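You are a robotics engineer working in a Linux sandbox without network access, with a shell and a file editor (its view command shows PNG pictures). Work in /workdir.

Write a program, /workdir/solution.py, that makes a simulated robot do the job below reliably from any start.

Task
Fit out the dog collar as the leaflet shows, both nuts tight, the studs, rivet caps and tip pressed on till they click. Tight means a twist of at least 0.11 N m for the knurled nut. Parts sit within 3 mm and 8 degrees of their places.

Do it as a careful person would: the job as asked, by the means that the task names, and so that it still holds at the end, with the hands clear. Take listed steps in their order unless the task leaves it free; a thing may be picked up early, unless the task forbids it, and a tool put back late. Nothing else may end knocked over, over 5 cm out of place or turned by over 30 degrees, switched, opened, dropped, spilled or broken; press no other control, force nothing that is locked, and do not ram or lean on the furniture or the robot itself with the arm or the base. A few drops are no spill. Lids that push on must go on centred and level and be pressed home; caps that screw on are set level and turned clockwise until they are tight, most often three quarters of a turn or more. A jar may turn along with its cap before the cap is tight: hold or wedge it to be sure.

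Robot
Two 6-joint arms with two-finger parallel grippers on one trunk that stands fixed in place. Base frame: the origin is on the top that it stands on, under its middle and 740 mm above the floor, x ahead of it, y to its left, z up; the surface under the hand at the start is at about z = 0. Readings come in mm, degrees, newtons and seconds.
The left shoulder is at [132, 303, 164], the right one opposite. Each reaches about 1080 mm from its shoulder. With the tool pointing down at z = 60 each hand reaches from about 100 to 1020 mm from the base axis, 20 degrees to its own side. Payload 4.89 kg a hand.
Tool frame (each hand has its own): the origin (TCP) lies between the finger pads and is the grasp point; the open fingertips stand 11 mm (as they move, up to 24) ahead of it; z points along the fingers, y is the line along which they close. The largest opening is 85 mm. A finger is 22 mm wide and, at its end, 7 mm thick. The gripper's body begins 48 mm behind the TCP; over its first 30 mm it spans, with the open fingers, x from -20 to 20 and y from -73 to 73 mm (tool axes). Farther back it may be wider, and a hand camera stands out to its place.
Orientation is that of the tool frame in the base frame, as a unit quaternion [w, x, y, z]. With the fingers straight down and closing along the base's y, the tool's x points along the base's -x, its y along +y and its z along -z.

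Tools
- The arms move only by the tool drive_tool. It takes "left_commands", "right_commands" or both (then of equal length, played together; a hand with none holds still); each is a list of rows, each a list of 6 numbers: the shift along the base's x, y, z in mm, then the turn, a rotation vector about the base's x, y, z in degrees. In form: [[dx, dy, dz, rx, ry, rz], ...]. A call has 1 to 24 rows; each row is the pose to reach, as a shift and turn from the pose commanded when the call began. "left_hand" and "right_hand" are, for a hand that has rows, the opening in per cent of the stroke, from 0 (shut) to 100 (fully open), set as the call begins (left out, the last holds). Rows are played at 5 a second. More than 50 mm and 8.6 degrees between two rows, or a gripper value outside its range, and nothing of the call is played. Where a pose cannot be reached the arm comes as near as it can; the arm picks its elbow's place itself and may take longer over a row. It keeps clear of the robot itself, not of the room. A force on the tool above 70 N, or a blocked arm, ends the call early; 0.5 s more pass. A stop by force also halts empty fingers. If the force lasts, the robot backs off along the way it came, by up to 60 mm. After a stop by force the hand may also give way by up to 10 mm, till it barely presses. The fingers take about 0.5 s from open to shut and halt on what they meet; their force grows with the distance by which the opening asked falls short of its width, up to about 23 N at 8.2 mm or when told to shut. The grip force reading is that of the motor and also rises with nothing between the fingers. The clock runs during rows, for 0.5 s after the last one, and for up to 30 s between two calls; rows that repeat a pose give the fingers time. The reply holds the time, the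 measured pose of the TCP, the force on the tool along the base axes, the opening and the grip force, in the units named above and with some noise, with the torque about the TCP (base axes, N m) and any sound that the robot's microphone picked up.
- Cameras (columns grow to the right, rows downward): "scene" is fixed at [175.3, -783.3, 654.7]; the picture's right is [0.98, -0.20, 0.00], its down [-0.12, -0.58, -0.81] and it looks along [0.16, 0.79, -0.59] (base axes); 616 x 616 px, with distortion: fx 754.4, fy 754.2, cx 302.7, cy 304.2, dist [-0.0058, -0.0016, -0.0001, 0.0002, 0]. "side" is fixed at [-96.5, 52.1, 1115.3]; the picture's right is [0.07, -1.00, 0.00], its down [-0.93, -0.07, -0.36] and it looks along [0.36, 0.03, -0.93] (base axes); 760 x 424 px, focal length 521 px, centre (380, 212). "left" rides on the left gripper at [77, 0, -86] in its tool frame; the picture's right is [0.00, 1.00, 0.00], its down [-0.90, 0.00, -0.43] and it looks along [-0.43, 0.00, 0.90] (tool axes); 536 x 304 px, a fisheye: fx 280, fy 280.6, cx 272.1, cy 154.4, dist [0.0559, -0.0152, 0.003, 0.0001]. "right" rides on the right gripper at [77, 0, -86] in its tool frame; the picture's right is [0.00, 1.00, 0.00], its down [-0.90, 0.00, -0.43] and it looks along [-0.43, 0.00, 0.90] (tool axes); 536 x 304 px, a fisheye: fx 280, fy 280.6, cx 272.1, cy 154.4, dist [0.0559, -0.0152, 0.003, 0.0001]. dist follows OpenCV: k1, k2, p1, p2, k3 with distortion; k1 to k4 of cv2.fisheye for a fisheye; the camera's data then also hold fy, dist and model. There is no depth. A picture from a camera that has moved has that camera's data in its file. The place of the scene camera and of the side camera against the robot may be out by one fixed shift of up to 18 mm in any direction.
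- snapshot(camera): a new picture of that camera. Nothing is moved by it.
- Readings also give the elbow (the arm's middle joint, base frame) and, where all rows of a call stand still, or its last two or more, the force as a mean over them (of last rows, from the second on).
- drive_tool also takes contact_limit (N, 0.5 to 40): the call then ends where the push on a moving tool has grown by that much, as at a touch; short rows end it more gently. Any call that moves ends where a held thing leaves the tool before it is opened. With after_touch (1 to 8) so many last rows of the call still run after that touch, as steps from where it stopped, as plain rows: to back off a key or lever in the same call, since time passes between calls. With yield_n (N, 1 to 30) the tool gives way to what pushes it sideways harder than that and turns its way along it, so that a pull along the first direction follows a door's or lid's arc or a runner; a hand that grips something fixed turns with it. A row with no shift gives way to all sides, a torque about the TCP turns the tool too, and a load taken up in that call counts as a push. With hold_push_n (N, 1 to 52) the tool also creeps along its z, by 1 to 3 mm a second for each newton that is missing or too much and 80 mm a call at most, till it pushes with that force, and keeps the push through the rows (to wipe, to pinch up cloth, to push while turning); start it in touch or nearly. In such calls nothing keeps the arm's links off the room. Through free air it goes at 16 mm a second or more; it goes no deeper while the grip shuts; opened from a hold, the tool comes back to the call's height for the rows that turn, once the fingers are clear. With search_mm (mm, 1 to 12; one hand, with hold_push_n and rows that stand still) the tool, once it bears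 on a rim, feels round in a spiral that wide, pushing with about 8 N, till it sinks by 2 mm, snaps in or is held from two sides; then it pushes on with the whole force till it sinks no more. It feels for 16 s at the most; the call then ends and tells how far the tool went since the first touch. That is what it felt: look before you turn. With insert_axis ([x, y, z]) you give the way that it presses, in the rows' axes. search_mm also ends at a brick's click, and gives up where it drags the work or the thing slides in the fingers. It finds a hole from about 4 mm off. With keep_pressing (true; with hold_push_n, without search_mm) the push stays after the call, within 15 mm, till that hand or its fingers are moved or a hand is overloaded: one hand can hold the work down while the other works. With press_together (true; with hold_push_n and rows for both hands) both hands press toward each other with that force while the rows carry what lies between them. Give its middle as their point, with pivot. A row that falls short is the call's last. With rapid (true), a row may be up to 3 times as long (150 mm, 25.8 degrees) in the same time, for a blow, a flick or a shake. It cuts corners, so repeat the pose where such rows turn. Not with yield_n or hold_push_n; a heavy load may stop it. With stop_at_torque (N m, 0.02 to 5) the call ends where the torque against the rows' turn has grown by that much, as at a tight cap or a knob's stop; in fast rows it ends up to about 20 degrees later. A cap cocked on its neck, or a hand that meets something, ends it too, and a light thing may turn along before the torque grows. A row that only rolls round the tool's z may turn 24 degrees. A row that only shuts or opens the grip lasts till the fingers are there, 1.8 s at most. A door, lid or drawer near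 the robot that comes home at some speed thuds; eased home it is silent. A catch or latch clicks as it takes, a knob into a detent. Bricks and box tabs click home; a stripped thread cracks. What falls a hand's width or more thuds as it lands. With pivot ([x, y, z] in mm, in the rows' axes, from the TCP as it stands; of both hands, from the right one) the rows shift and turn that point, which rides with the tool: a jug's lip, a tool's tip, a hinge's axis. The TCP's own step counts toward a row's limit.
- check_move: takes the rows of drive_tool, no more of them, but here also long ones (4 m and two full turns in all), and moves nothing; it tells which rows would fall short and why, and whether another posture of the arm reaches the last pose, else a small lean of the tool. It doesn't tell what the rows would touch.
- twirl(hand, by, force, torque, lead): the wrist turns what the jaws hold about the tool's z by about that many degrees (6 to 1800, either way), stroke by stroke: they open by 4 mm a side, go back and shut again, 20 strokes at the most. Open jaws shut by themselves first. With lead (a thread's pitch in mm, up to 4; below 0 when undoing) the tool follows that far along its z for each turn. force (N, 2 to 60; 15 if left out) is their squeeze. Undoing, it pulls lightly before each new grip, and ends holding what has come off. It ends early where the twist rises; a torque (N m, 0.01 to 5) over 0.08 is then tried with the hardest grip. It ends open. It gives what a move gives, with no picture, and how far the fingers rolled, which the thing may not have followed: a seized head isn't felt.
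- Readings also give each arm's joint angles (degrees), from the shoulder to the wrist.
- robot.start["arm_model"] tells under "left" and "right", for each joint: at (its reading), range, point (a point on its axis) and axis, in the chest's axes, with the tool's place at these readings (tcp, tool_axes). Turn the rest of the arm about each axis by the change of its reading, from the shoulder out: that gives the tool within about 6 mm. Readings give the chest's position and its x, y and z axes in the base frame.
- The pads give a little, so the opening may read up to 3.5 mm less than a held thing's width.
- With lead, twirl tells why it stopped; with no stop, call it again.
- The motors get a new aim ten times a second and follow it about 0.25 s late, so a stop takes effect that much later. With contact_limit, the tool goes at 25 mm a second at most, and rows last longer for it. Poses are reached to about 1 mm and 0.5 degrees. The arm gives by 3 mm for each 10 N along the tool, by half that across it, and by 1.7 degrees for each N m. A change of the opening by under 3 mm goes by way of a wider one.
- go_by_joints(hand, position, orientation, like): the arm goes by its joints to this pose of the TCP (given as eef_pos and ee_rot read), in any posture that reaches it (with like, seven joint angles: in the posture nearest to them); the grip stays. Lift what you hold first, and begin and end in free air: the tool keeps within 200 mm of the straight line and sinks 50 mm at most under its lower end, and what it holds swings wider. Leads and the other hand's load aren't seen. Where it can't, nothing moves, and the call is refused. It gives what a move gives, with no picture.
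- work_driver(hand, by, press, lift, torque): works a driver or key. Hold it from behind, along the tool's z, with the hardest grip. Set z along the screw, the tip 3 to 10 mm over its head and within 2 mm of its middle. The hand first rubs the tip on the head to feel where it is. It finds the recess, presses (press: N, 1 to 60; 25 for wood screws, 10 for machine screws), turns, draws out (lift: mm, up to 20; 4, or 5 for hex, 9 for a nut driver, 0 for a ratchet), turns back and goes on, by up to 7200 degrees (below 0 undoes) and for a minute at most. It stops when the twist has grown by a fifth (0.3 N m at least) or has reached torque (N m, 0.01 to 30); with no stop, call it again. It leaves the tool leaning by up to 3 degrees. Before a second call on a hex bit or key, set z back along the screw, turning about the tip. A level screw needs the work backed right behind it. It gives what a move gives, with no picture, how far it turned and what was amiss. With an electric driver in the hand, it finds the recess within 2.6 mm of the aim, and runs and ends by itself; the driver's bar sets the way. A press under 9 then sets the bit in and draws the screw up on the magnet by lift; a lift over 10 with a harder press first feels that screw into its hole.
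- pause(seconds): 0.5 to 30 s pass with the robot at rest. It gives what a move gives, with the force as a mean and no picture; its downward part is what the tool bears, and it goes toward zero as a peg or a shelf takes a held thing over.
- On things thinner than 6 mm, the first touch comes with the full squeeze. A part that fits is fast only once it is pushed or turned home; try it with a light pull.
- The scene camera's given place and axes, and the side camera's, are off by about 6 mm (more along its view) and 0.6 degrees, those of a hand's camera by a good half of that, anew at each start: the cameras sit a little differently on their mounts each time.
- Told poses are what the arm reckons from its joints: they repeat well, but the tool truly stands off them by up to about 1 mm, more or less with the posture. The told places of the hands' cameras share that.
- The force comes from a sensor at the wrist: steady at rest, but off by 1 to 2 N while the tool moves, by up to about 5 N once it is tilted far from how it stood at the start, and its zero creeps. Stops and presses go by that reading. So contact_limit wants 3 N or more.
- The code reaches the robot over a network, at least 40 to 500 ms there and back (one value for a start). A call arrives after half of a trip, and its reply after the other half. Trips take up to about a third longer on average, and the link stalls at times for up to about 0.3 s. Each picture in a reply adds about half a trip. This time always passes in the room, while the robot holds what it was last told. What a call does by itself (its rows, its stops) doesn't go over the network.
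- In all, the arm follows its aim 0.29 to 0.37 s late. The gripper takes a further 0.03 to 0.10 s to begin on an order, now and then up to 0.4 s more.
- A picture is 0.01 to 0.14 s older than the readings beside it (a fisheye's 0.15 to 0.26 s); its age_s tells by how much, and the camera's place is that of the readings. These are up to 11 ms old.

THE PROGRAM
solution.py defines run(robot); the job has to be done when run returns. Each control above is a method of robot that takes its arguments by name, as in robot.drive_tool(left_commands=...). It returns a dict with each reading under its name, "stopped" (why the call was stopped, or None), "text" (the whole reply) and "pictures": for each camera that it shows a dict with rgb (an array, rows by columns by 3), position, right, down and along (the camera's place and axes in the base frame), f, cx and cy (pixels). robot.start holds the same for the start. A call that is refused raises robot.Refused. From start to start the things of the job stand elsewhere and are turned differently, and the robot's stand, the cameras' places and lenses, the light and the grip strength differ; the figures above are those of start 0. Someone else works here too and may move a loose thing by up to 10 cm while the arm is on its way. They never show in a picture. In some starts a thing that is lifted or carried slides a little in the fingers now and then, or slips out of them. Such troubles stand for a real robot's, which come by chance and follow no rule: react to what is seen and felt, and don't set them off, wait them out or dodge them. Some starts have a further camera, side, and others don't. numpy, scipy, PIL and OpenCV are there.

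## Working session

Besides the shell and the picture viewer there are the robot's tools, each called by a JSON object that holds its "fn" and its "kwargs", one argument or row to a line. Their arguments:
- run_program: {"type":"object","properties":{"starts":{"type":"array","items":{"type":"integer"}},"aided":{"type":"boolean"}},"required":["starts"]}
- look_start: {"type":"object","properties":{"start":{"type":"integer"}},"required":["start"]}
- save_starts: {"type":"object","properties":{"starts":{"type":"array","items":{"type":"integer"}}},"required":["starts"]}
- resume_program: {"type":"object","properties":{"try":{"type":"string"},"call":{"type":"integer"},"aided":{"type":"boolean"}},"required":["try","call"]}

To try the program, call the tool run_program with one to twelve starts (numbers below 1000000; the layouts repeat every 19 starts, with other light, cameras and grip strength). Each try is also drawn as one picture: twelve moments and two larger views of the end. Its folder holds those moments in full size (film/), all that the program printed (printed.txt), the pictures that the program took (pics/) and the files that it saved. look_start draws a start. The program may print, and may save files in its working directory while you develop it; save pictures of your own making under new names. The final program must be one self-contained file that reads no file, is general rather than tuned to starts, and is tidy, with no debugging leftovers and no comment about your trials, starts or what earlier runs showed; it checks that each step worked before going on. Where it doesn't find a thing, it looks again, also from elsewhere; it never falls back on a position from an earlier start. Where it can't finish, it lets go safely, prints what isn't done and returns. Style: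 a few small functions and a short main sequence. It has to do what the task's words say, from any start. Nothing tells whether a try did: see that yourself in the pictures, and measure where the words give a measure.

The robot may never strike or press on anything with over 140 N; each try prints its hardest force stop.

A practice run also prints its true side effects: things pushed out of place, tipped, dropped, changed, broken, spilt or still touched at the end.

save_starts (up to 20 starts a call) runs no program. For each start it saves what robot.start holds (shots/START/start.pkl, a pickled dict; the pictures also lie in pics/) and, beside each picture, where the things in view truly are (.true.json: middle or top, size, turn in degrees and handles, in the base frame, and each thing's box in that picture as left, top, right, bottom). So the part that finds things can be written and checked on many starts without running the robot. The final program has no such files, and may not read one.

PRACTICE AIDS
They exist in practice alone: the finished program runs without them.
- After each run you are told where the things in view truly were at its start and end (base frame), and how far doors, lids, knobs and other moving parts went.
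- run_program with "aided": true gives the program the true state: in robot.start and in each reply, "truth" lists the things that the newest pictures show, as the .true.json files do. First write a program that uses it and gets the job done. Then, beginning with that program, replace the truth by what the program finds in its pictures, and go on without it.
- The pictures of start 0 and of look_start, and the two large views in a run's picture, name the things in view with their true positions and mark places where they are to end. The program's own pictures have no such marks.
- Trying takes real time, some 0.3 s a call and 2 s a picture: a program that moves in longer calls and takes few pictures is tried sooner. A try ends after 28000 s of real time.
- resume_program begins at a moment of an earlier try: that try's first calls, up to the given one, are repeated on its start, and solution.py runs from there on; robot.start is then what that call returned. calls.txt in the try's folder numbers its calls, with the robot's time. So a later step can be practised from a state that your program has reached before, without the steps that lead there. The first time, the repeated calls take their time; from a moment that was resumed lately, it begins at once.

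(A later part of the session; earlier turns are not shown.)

View /workdir/v/side0.png

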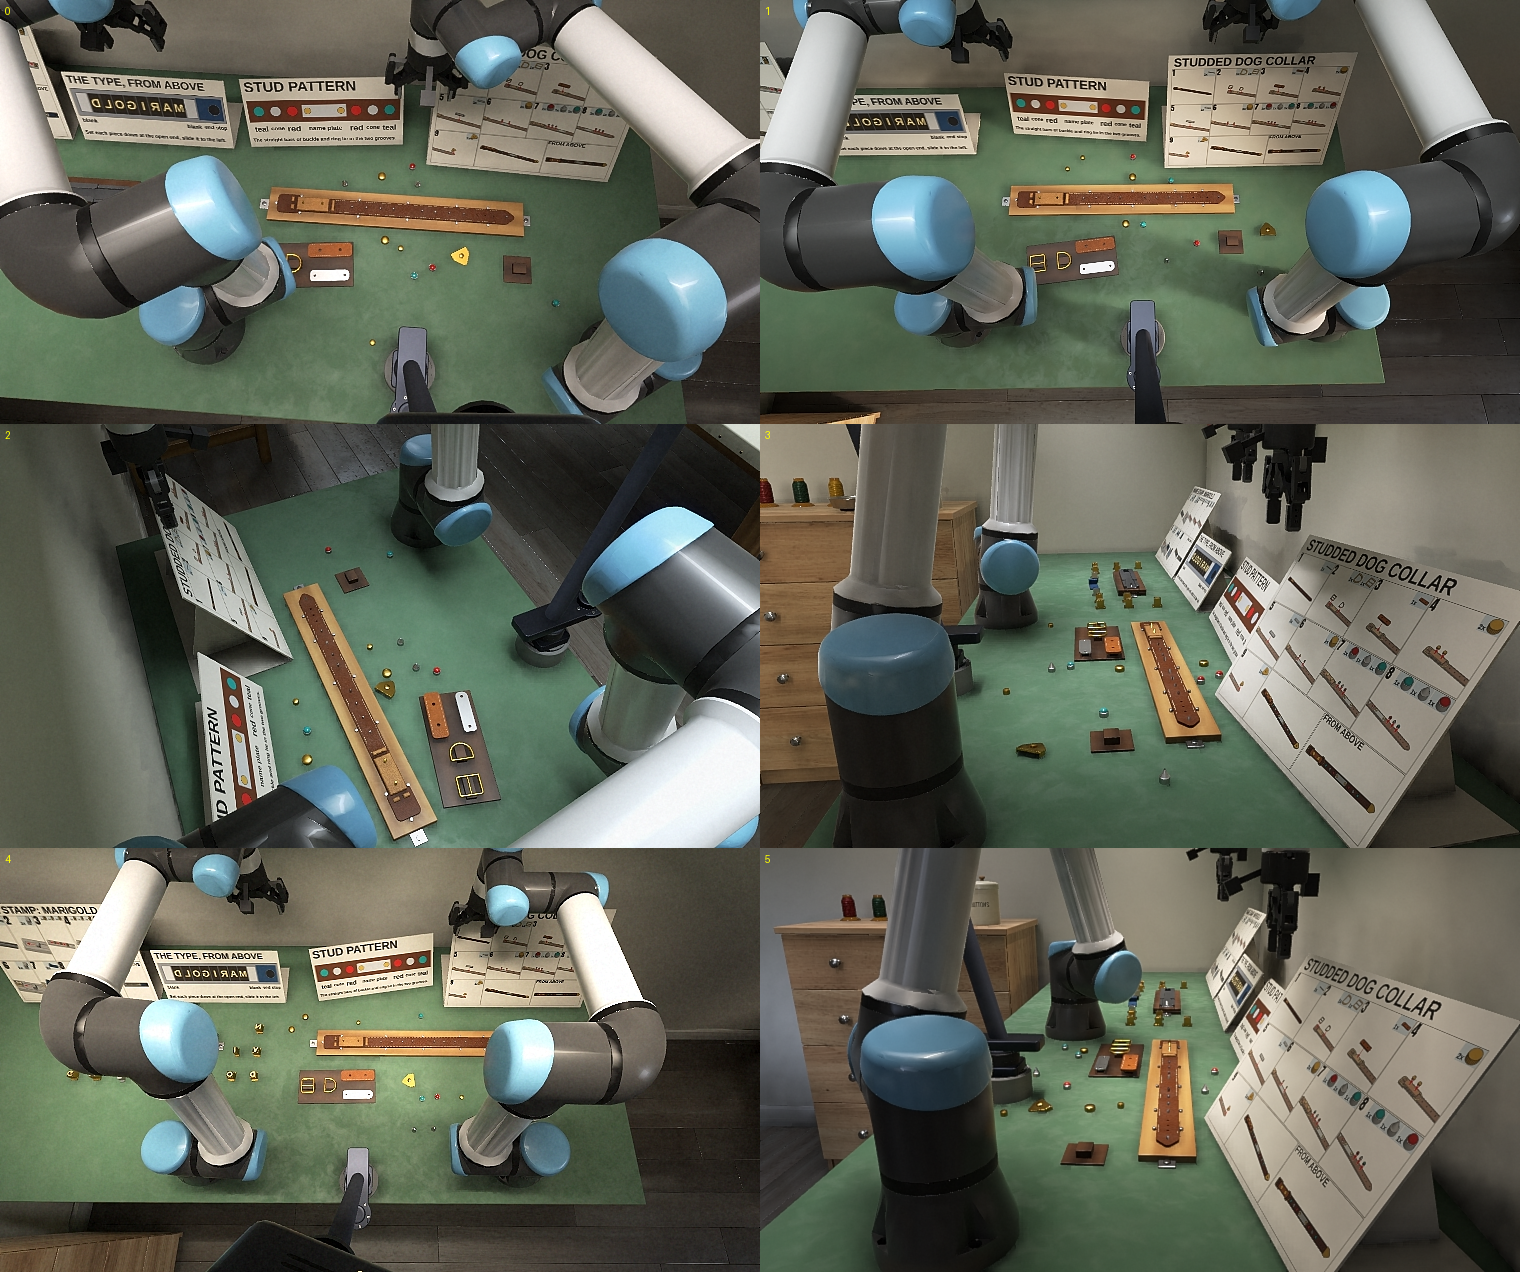

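View /workdir/v/side1.png

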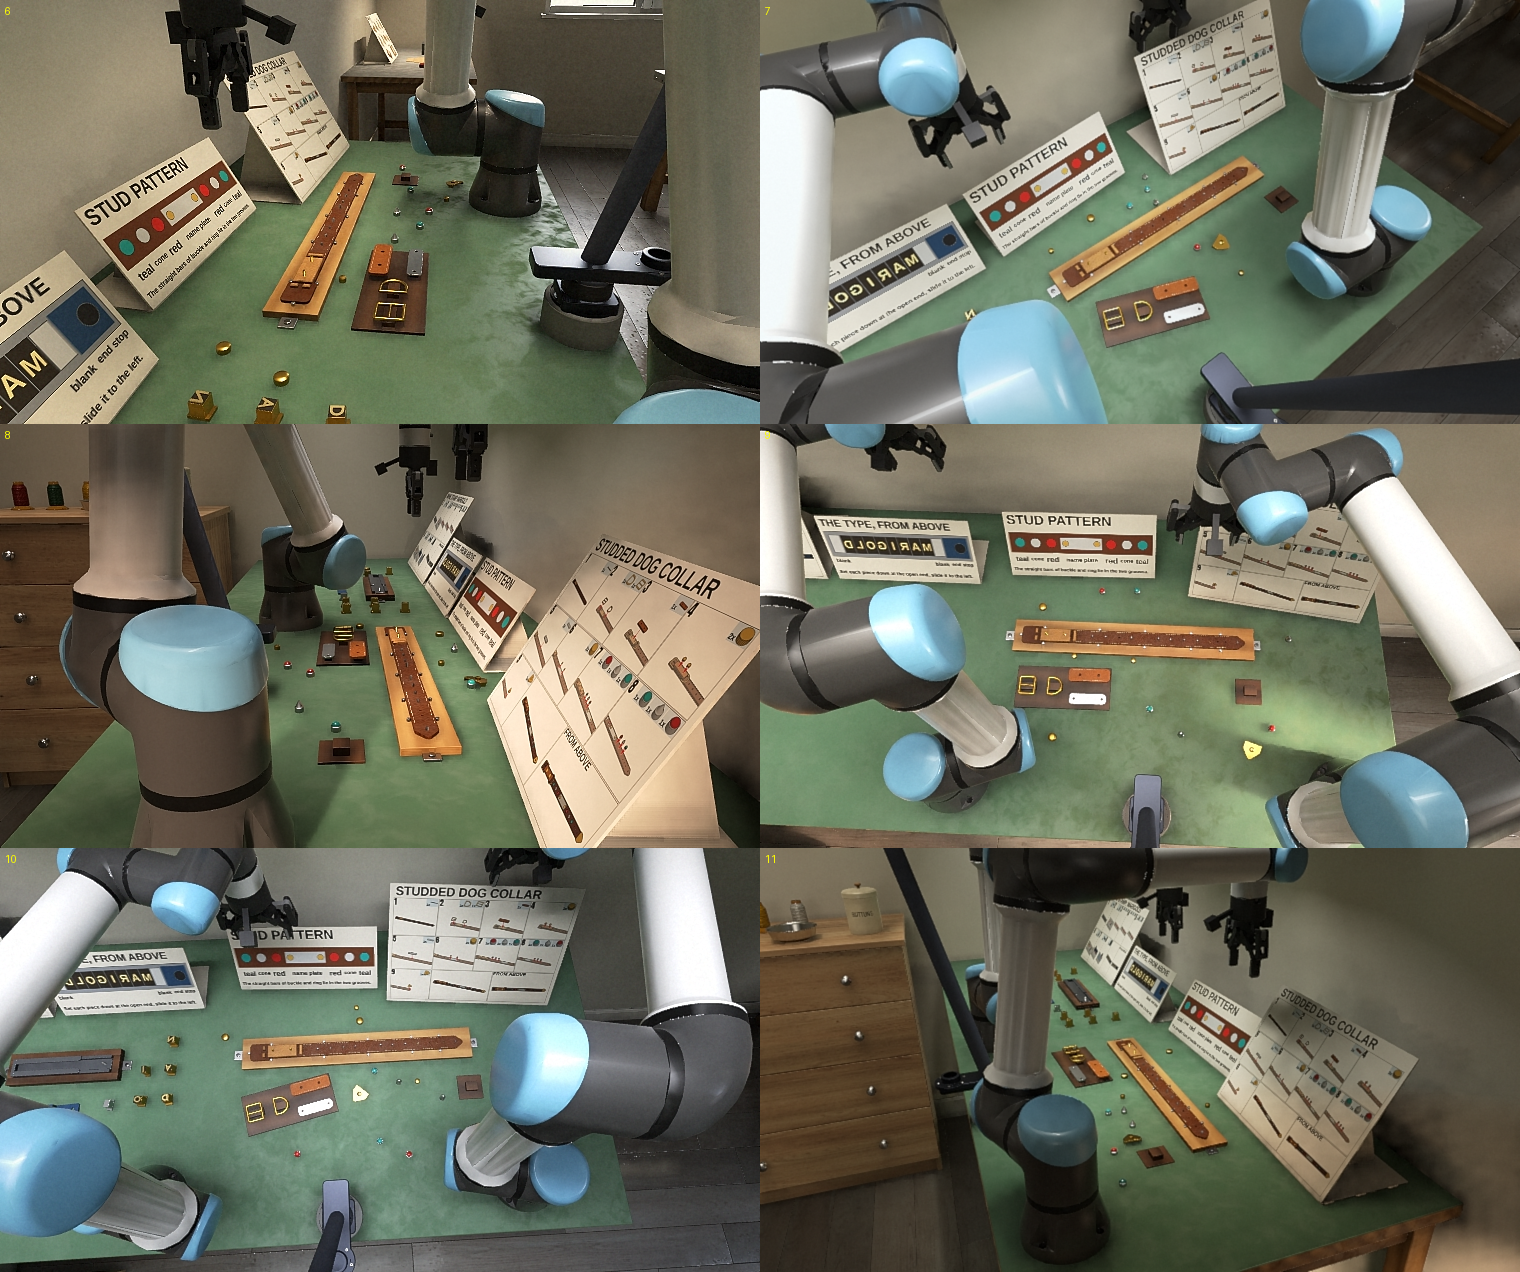

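View /workdir/v/side2.png

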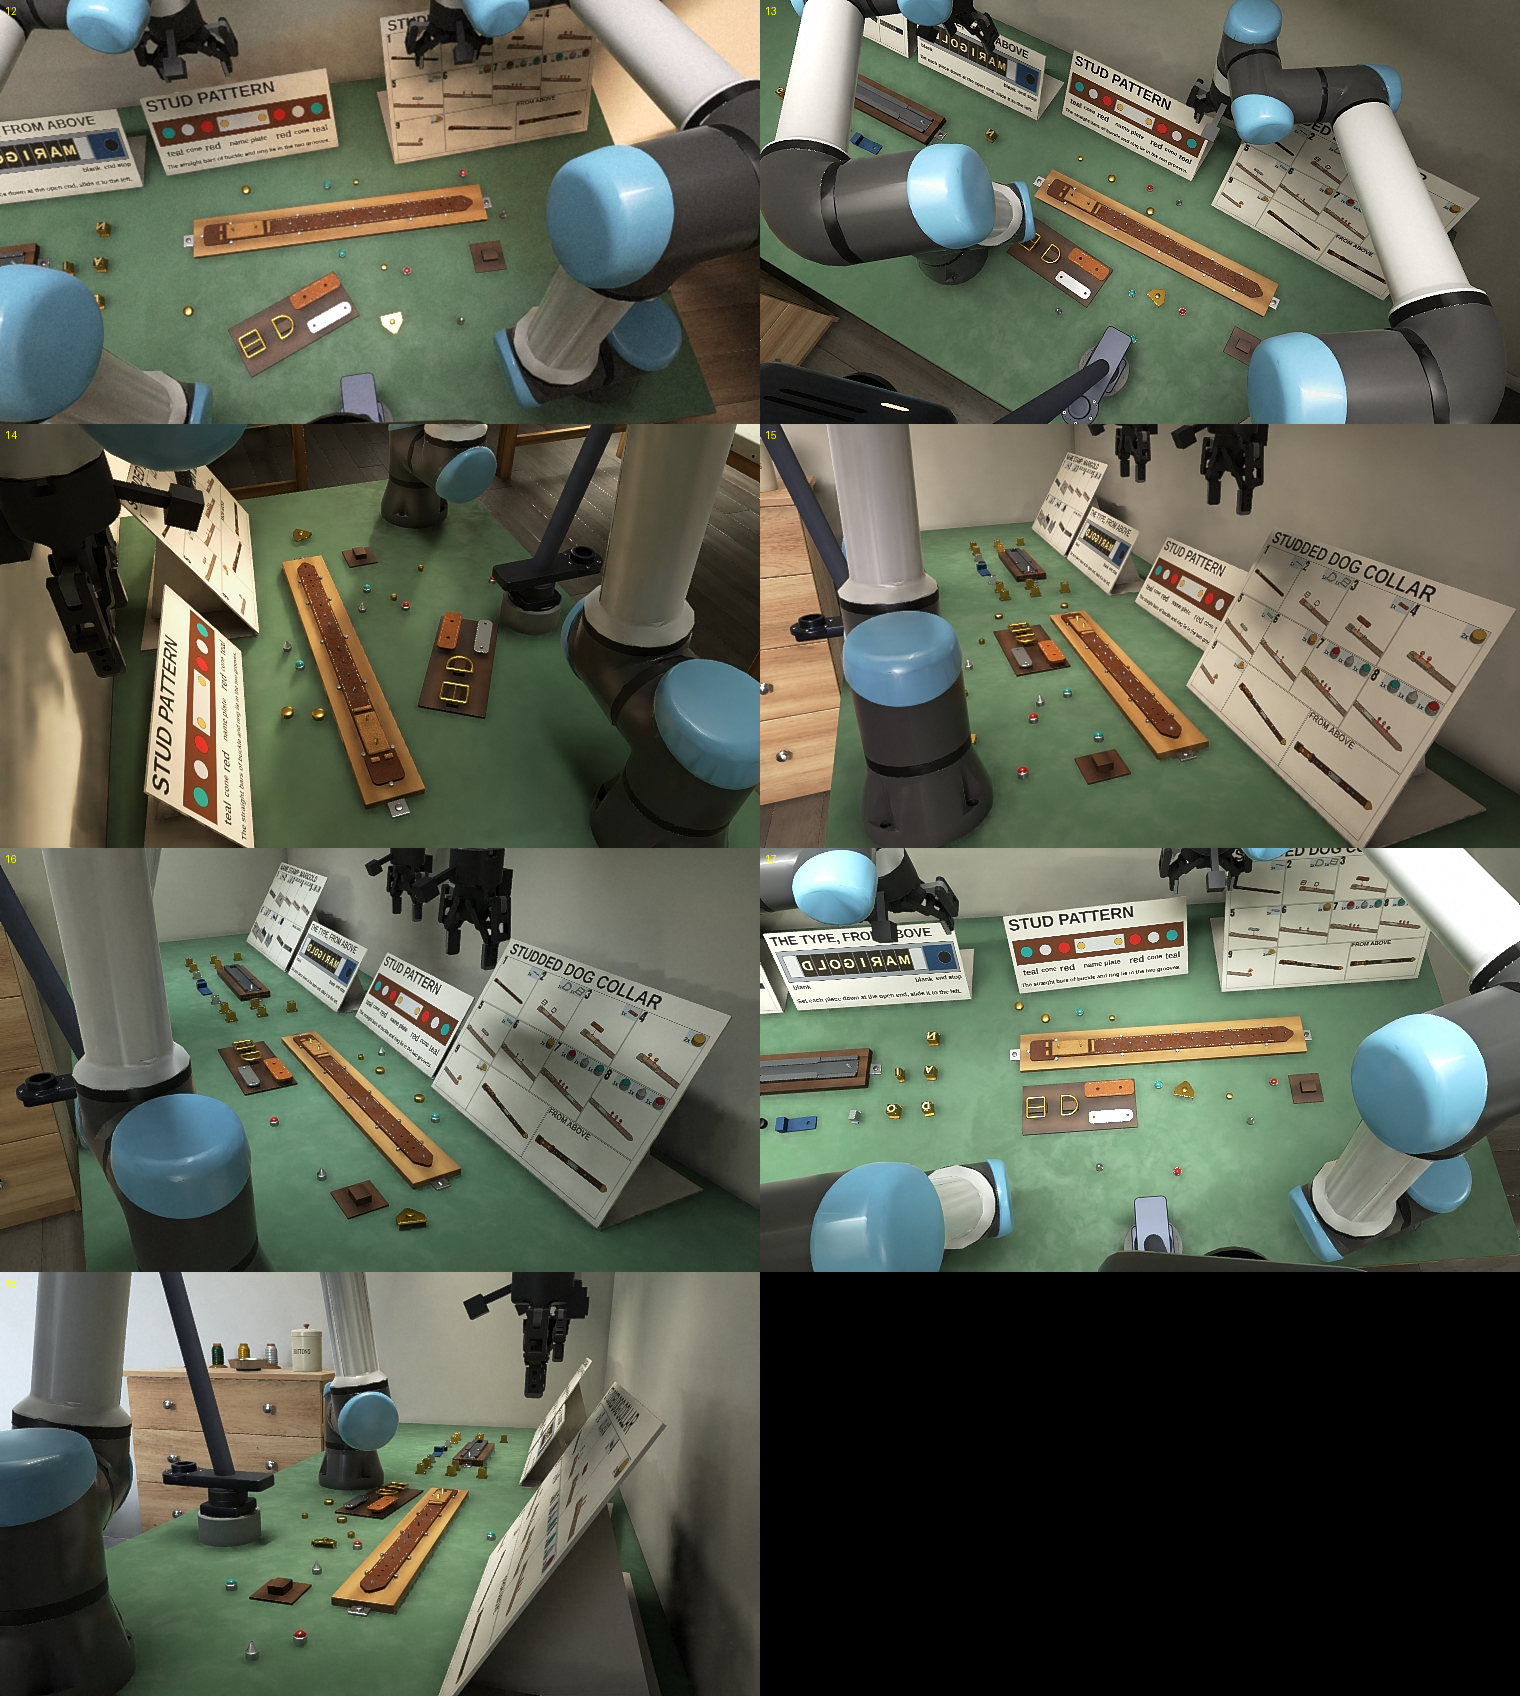

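```bash
cd /workdir; cat > base.py <<'E'
import numpy as np, cv2, pickle, time
from scipy.spatial.transform import Rotation as Rot
from PIL import Image

def q2R(q): return Rot.from_quat([q[1],q[2],q[3],q[0]]).as_matrix()
DOWN=np.diag([-1.,1,-1])
def pose(yaw=0,pitch=0):
    return Rot.from_euler('z',yaw,degrees=True).as_matrix()@Rot.from_euler('y',pitch,degrees=True).as_matrix()@DOWN
class Arm:
    def __init__(s,robot,side):
        s.r=robot; s.side=side; s.last=robot.start
        s.p=np.array(robot.start[side+'_eef_pos'],float); s.R=q2R(robot.start[side+'_ee_rot'])
    def move(s,p=None,R=None,step=40,hand=None,hold=0,**kw):
        p=s.p if p is None else np.array(p,float); R=s.R if R is None else R
        rv=Rot.from_matrix(R@s.R.T).as_rotvec(degrees=True); d=p-s.p
        n=int(max(1,np.ceil(np.linalg.norm(d)/step),np.ceil(np.linalg.norm(rv)/8)))
        if n+hold>24:
            s.move(s.p+d/2,Rot.from_rotvec(rv/2,degrees=True).as_matrix()@s.R,step,hand,**kw)
            return s.move(p,R,step,hand,hold,**kw)
        rows=[list(map(float,np.r_[d,rv]*min(1,(i+1)/n))) for i in range(n+hold)]
        a={s.side+'_commands':rows}
        if hand is not None: a[s.side+'_hand']=hand
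        s.last=s.r.drive_tool(**a,**kw); s.p=p; s.R=R
        return s.last
    def snap(s,name):
        r=s.r.snapshot(camera=s.side); pic=r['pictures'][s.side]
        pickle.dump({k:v for k,v in r.items()},open(name+'.pkl','wb')); Image.fromarray(pic['rgb']).save(name+'.png')
        return pic
E
cat > explore1.py <<'E'
def run(robot):
    print(robot.start.get('truth'))
    print([m for m in dir(robot) if not m.startswith('_')])
    R=Arm(robot,'right'); L=Arm(robot,'left')
    t=time.time()
    r=R.move([380,-150,280],pose(0,-35)); print(r['text'],list(r['pictures']),time.time()-t, list(r))
    r=R.move([440,-160,230],pose(0,-65)); R.snap('leaf1')
    r=R.move([440,-260,230],pose(0,-65)); R.snap('leaf2')
    r=R.move([440,-160,150],pose(0,-65)); R.snap('leaf3')
    r=R.move([440,-260,150],pose(0,-65)); R.snap('leaf4')
    r=R.move([440,-210,150],pose(0,-65)); print(r['text'])
    R.move([380,-150,200],pose(0,0))
    for i,y in enumerate([-170,-60,50]):
        R.move([345,y,80],pose(0,0)); R.snap(f'strap{i}')
    R.move([248,-104,60],pose(0,0)); R.snap('tip')
    R.move([248,-230,80],pose(0,0)); R.snap('stand')
    R.move([350,-300,200],pose(0,0))
    L.move([380,300,250])
    for i,y in enumerate([260,150]):
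        L.move([345,y,70],pose(0,0)); L.snap(f'strapL{i}')
    L.move([215,290,70]); L.snap('tray0')
    L.move([215,180,70]); r=L.snap('tray1')
    print(L.last['text']); print(L.last.get('truth'))
E
cat base.py explore1.py > solution.py
```

```text
(no output)
```

{"fn": "run_program", "kwargs": {
  "starts": [0],
  "aided": true
}}

```text
start 0: the program ran to its end; ended at 43 s after 31 calls; force stops 0; side effects: none; picture: runs/002_start0/film.png
truly, at the start (base frame, mm): buckle middle [201.0, 323.0, 16.0], turned -85.0 degrees; lead ring middle [206.0, 259.0, 16.0], turned -85.0 degrees; cover tab middle [241.0, 184.0, 16.0], turned -85.0 degrees; name plate middle [186.0, 179.0, 15.0], turned -85.0 degrees; knurled nut middle [276.0, 66.0, 5.0], turned 92.0 degrees; rivet cap middle [260.0, 30.0, 5.0], turned 140.0 degrees; knurled nut middle [432.0, 84.0, 5.0], turned 30.0 degrees; rivet cap middle [53.0, 77.0, 5.0], turned -59.0 degrees; stone stud middle [200.0, -2.0, 7.0], turned 117.0 degrees; cone stud middle [407.0, 168.0, 9.0], turned -3.0 degrees; stone stud middle [221.0, -41.0, 7.0], turned 162.0 degrees; stone stud middle [461.0, 14.0, 7.0], turned 129.0 degrees; cone stud middle [418.0, 0.0, 9.0], turned 152.0 degrees; stone stud middle [161.0, -303.0, 7.0], turned -46.0 degrees; strap tip middle [248.0, -104.0, 5.0], turned -149.0 degrees; collar strap middle [345.0, 48.0, 22.0], turned -90.0 degrees
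truly, at the end (base frame, mm): buckle middle [201.0, 323.0, 16.0], turned -85.0 degrees; lead ring middle [206.0, 259.0, 16.0], turned -85.0 degrees; cover tab middle [241.0, 184.0, 16.0], turned -85.0 degrees; name plate middle [186.0, 179.0, 15.0], turned -85.0 degrees; knurled nut middle [276.0, 66.0, 5.0], turned 92.0 degrees; rivet cap middle [260.0, 30.0, 5.0], turned 140.0 degrees; knurled nut middle [432.0, 84.0, 5.0], turned 30.0 degrees; rivet cap middle [53.0, 77.0, 5.0], turned -59.0 degrees; stone stud middle [200.0, -2.0, 7.0], turned 117.0 degrees; cone stud middle [407.0, 168.0, 9.0], turned -3.0 degrees; stone stud middle [221.0, -41.0, 7.0], turned 162.0 degrees; stone stud middle [461.0, 14.0, 7.0], turned 129.0 degrees; cone stud middle [418.0, 0.0, 9.0], turned 152.0 degrees; stone stud middle [161.0, -303.0, 7.0], turned -46.0 degrees; strap tip middle [248.0, -104.0, 5.0], turned -149.0 degrees; parts rest middle [208.0, 241.0, 7.0], turned -85.0 degrees
-0.6]
right_moment: [0.0, 0.0, 0.03]
right_width: 85.2
right_grasp_force: 0.0
right_joint angles: [-1.8, -27.1, 0.0, 131.9, 104.8, 89.9, -1.6]
right_elbow: [-133.1, -406.9, 542.1]
left joints allow a turn about the tool's z of: [200.0, -140.0]
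chest position: [0.0, 0.1, 164.0]
chest axes: [[1.0, -0.0001, 0.0], [0.0001, 1.0, 0.0], [0.0, 0.0, 1.0]]
[{'name': 'buckle', 'centre': [201.0, 323.0, 16.0], 'size': [39.0, 44.0, 5.0], 'yaw': -85.0, 'tilt': 0, 'foot_top_z': [13.0, 18.0]}, {'name': 'lead ring', 'centre': [206.0, 259.0, 16.0], 'size': [35.0, 44.0, 5.0], 'yaw': -85.0, 'tilt': 0, 'foot_top_z': [13.0, 18.0]}, {'name': 'cover tab', 'centre': [241.0, 184.0, 16.0], 'size': [96.0, 31.0, 5.0], 'yaw': -85.0, 'tilt': 0, 'foot_top_z': [13.0, 18.0]}, {'name': 'name plate', 'centre': [186.0, 179.0, 15.0], 'size': [84.0, 24.0, 3.0], 'yaw': -85.0, 'tilt': 0, 'foot_top_z': [13.0, 16.0]}, {'name': 'knurled nut', 'centre': [276.0, 66.0, 5.0], 'size': [18.0, 18.0, 10.0], 'yaw': 92.0, 'tilt': 0, 'foot_top_z': [0.0, 11.0]}, {'name': 'rivet cap', 'centre': [260.0, 30.0, 5.0], 'size': [12.0, 12.0, 10.0], 'yaw': 140.0, 'tilt': 0, 'foot_top_z': [0.0, 10.0]}, {'name': 'knurled nut', 'centre': [432.0, 84.0, 5.0], 'size': [18.0, 18.0, 10.0], 'yaw': 30.0, 'tilt': 0, 'foot_top_z': [0.0, 11.0]}, {'name': 'rivet cap', 'centre': [53.0, 77.0, 5.0], 'size': [12.0, 12.0, 10.0], 'yaw': -59.0, 'tilt': 0, 'foot_top_z': [0.0, 10.0]}, {'name': 'stone stud', 'centre': [200.0, -2.0, 7.0], 'size': [15.0, 15.0, 13.0], 'yaw': 117.0, 'tilt': 0, 'foot_top_z': [0.0, 13.0]}, {'name': 'cone stud', 'centre': [407.0, 168.0, 9.0], 'size': [14.0, 14.0, 18.0], 'yaw': -3.0, 'tilt': 0, 'foot_top_z': [0.0, 18.0]}, {'name': 'stone stud', 'centre': [221.0, -41.0, 7.0], 'size': [15.0, 15.0, 13.0], 'yaw': 162.0, 'tilt': 0, 'foot_top_z': [0.0, 13.0]}, {'name': 'stone stud', 'centre': [461.0, 14.0, 7.0], 'size': [15.0, 15.0, 13.0], 'yaw': 129.0, 'tilt': 0, 'foot_top_z': [0.0, 13.0]}, {'name': 'cone stud', 'centre': [418.0, 0.0, 9.0], 'size': [14.0, 14.0, 18.0], 'yaw': 152.0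, 'tilt': 0, 'foot_top_z': [0.0, 18.0]}, {'name': 'stone stud', 'centre': [161.0, -303.0, 7.0], 'size': [15.0, 15.0, 13.0], 'yaw': -46.0, 'tilt': 0, 'foot_top_z': [0.0, 13.0]}, {'name': 'strap tip', 'centre': [248.0, -104.0, 5.0], 'size': [35.0, 38.0, 12.0], 'yaw': -149.0, 'tilt': 11, 'foot_top_z': [-4.0, 14.0]}, {'name': 'parts rest', 'centre': [208.0, 241.0, 7.0], 'size': [220.0, 100.0, 13.0], 'yaw': -85.0, 'tilt': 0, 'foot_top_z': [0.0, 13.0]}]
```

```bash
cd /workdir; ls runs runs/002_start0 runs/002_start0/pics | head -80; cut -c1-600 runs/002_start0/printed.txt | head -70; cat runs/002_start0/calls.txt | cut -c1-200 | head
```

```text
runs:
002_start0

runs/002_start0:
calls.txt
film
film.png
leaf1.pkl
leaf1.png
leaf2.pkl
leaf2.png
leaf3.pkl
leaf3.png
leaf4.pkl
leaf4.png
pics
printed.txt
solution.py
stand.pkl
stand.png
strap0.pkl
strap0.png
strap1.pkl
strap1.png
strap2.pkl
strap2.png
strapL0.pkl
strapL0.png
strapL1.pkl
strapL1.png
tip.pkl
tip.png
tray0.pkl
tray0.png
tray1.pkl
tray1.png

runs/002_start0/pics:
000_left.json
000_left.png
000_right.json
000_right.png
000_scene.json
000_scene.png
000_side.json
000_side.png
003_right.json
003_right.png
006_right.json
006_right.png
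008_right.json
008_right.png
010_right.json
010_right.png
016_right.json
016_right.png
018_right.json
018_right.png
020_right.json
020_right.png
023_right.json
023_right.png
025_right.json
025_right.png
031_left.json
031_left.png
033_left.json
033_left.png
036_left.json
036_left.png
038_left.json
038_left.png
[{'name': 'buckle', 'centre': [201.0, 323.0, 16.0], 'size': [39.0, 44.0, 5.0], 'yaw': -85.0, 'tilt': 0, 'foot_top_z': [13.0, 18.0]}, {'name': 'lead ring', 'centre': [206.0, 259.0, 16.0], 'size': [35.0, 44.0, 5.0], 'yaw': -85.0, 'tilt': 0, 'foot_top_z': [13.0, 18.0]}, {'name': 'cover tab', 'centre': [241.0, 184.0, 16.0], 'size': [96.0, 31.0, 5.0], 'yaw': -85.0, 'tilt': 0, 'foot_top_z': [13.0, 18.0]}, {'name': 'name plate', 'centre': [186.0, 179.0, 15.0], 'size': [84.0, 24.0, 3.0], 'yaw': -85.0, 'tilt': 0, 'foot_top_z': [13.0, 16.0]}, {'name': 'knurled nut', 'centre': [276.0, 66.0, 5.0], 'size':
['Refused', 'start']
clock: 1.9
left_eef_pos: [502.2, 534.5, 347.1]
left_ee_rot: [0.0, 0.002, 1.0, 0.0]
left_force: [-0.3, -0.1, -0.4]
left_moment: [0.02, -0.06, 0.01]
left_width: 85.2
left_grasp_force: 0.0
left_joint angles: [-31.6, -7.4, 0.0, 96.9, 89.4, 90.0, -31.8]
left_elbow: [17.1, 385.0, 585.1]
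right_eef_pos: [379.4, -150.0, 280.1]
right_ee_rot: [0.299, -0.001, 0.954, 0.003]
right_force: [-1.9, 0.4, -2.3]
right_moment: [-0.07, -0.31, -0.02]
right_width: 85.2
right_grasp_force: 0.1
right_joint angles: [31.6, -22.2, 0.0, 131.5, 140.1, 107.1, 26.7]
right_elbow: [-81.0, -498.0, 558.0]
right joints allow a turn about the tool's z of: [140.0, -200.0]
chest position: [0.0, 0.1, 164.0]
chest axes: [[1.0, -0.0001, 0.0], [0.0001, 1.0, 0.0], [0.0, 0.0, 1.0]] [] 0.742767333984375 ['stopped', 'text', 'clock', 'left_eef_pos', 'left_ee_rot', 'left_force', 'left_moment', 'left_width', 'left_grasp_force', 'left_joint angles', 'left_elbow', 'right_eef_pos', 'right_ee_rot', 'right_force', 'right_moment', 'right_width', 'right_grasp_force', 'right_joint angles', 'right_elbow', "right joints allow a turn about the tool's z of", 'chest position', 'chest axes', 'truth', 'pictures']
clock: 13.1
left_eef_pos: [502.0, 534.7, 347.1]
left_ee_rot: [0.0, 0.002, 1.0, 0.0]
left_force: [-0.3, 0.5, -0.2]
left_moment: [-0.07, -0.02, -0.01]
left_width: 85.2
left_grasp_force: 0.1
left_joint angles: [-31.6, -7.5, 0.0, 96.9, 89.4, 90.0, -31.8]
left_elbow: [17.1, 385.0, 585.1]
right_eef_pos: [440.0, -204.2, 150.3]
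right_ee_rot: [0.537, 0.001, 0.844, -0.002]
right_force: [-3.0, 0.5, -3.7]
right_moment: [-0.03, -0.56, -0.03]
right_width: 85.2
right_grasp_force: 0.0
right_joint angles: [23.6, 23.1, 0.0, 153.7, 239.7, 111.4, 10.5]
right_elbow: [210.0, -346.9, 555.0]
right joints allow a turn about the tool's z of: [160.0, -180.0]
chest position: [0.0, 0.1, 164.0]
chest axes: [[1.0, 0.0, 0.0], [0.0, 1.0, 0.0], [0.0, 0.0, 1.0]]
clock: 42.6
left_eef_pos: [232.7, 161.1, 69.9]
left_ee_rot: [0.0, 0.002, 1.0, 0.003]
left_force: [-0.3, -0.1, 0.0]
left_moment: [-0.01, -0.03, -0.01]
left_width: 85.2
left_grasp_force: 0.0
left_joint angles: [31.0, -14.9, 0.0, 146.9, 131.9, 90.3, 30.8]
left_elbow: [-36.9, 469.8, 574.9]
right_eef_pos: [349.5, -294.5, 200.0]
right_ee_rot: [0.0, 0.002, 1.0, 0.001]
right_force: [-0.1, 0.0, -0.6]
right_moment: [0.0, 0.0, 0.03]
right_width: 85.2
right_grasp_force: 0.0
right_joint angles: [-1.8, -27.1, 0.0, 131.9, 104.8, 89.9, -1.6]
right_elbow: [-133.1, -406.9, 542.1]
left joints allow a turn about the tool's z of: [200.0, -140.0]
chest position: [0.0, 0.1, 164.0]
chest axes: [[1.0, -0.0001, 0.0], [0.0001, 1.0, 0.0], [0.0, 0.0, 1.0]]
[{'name': 'buckle', 'centre': [201.0, 323.0, 16.0], 'size': [39.0, 44.0, 5.0], 'yaw': -85.0, 'tilt': 0, 'foot_top_z': [13.0, 18.0]}, {'name': 'lead ring', 'centre': [206.0, 259.0, 16.0], 'size': [35.0, 44.0, 5.0], 'yaw': -85.0, 'tilt': 0, 'foot_top_z': [13.0, 18.0]}, {'name': 'cover tab', 'centre': [241.0, 184.0, 16.0], 'size': [96.0, 31.0, 5.0], 'yaw': -85.0, 'tilt': 0, 'foot_top_z': [13.0, 18.0]}, {'name': 'name plate', 'centre': [186.0, 179.0, 15.0], 'size': [84.0, 24.0, 3.0], 'yaw': -85.0, 'tilt': 0, 'foot_top_z': [13.0, 16.0]}, {'name': 'knurled nut', 'centre': [276.0, 66.0, 5.0], 'size':
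1 1.9 s drive_tool
2 3.7 s drive_tool
3 4.1 s snapshot
4 6.0 s drive_tool
5 6.4 s snapshot
6 8.5 s drive_tool
7 8.9 s snapshot
8 10.9 s drive_tool
9 11.3 s snapshot
10 13.1 s drive_tool
```

```bash
cd /workdir; cat > tile.py <<'E'
import sys
from PIL import Image, ImageDraw
def tile(files,out,cols=2,scale=1.5,rot=True):
    ims=[Image.open(f).convert('RGB') for f in files]
    w,h=ims[0].size; w=int(w*scale); h=int(h*scale)
    W=Image.new('RGB',(w*cols,h*((len(ims)+cols-1)//cols)))
    for i,im in enumerate(ims):
        im=(im.rotate(180) if rot else im).resize((w,h),Image.LANCZOS); ImageDraw.Draw(im).text((4,4),files[i].split('/')[-1],fill='yellow')
        W.paste(im,((i%cols)*w,(i//cols)*h))
    W.save(out)
if __name__=='__main__':
    tile(sys.argv[4:],sys.argv[1],int(sys.argv[2]),float(sys.argv[3]))
E
d=runs/002_start0; python3 tile.py v/a.png 2 1.8 $d/leaf[1-4].png;  python3 tile.py v/b.png 2 1.8 $d/strap*.png $d/tip.png; python3 tile.py v/c.png 2 1.8 $d/stand.png $d/tray*.png
python3 - <<'E'
import pickle,glob
for f in sorted(glob.glob('/workdir/runs/002_start0/*.pkl')):
    r=pickle.load(open(f,'rb')); print(f[-11:],r['clock'],r['right_eef_pos'],r['left_eef_pos'],r['right_joint angles'],r['left_joint angles'])
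E
```

```text
Traceback (most recent call last):
  File "<stdin>", line 3, in <module>
KeyError: 'clock'
```

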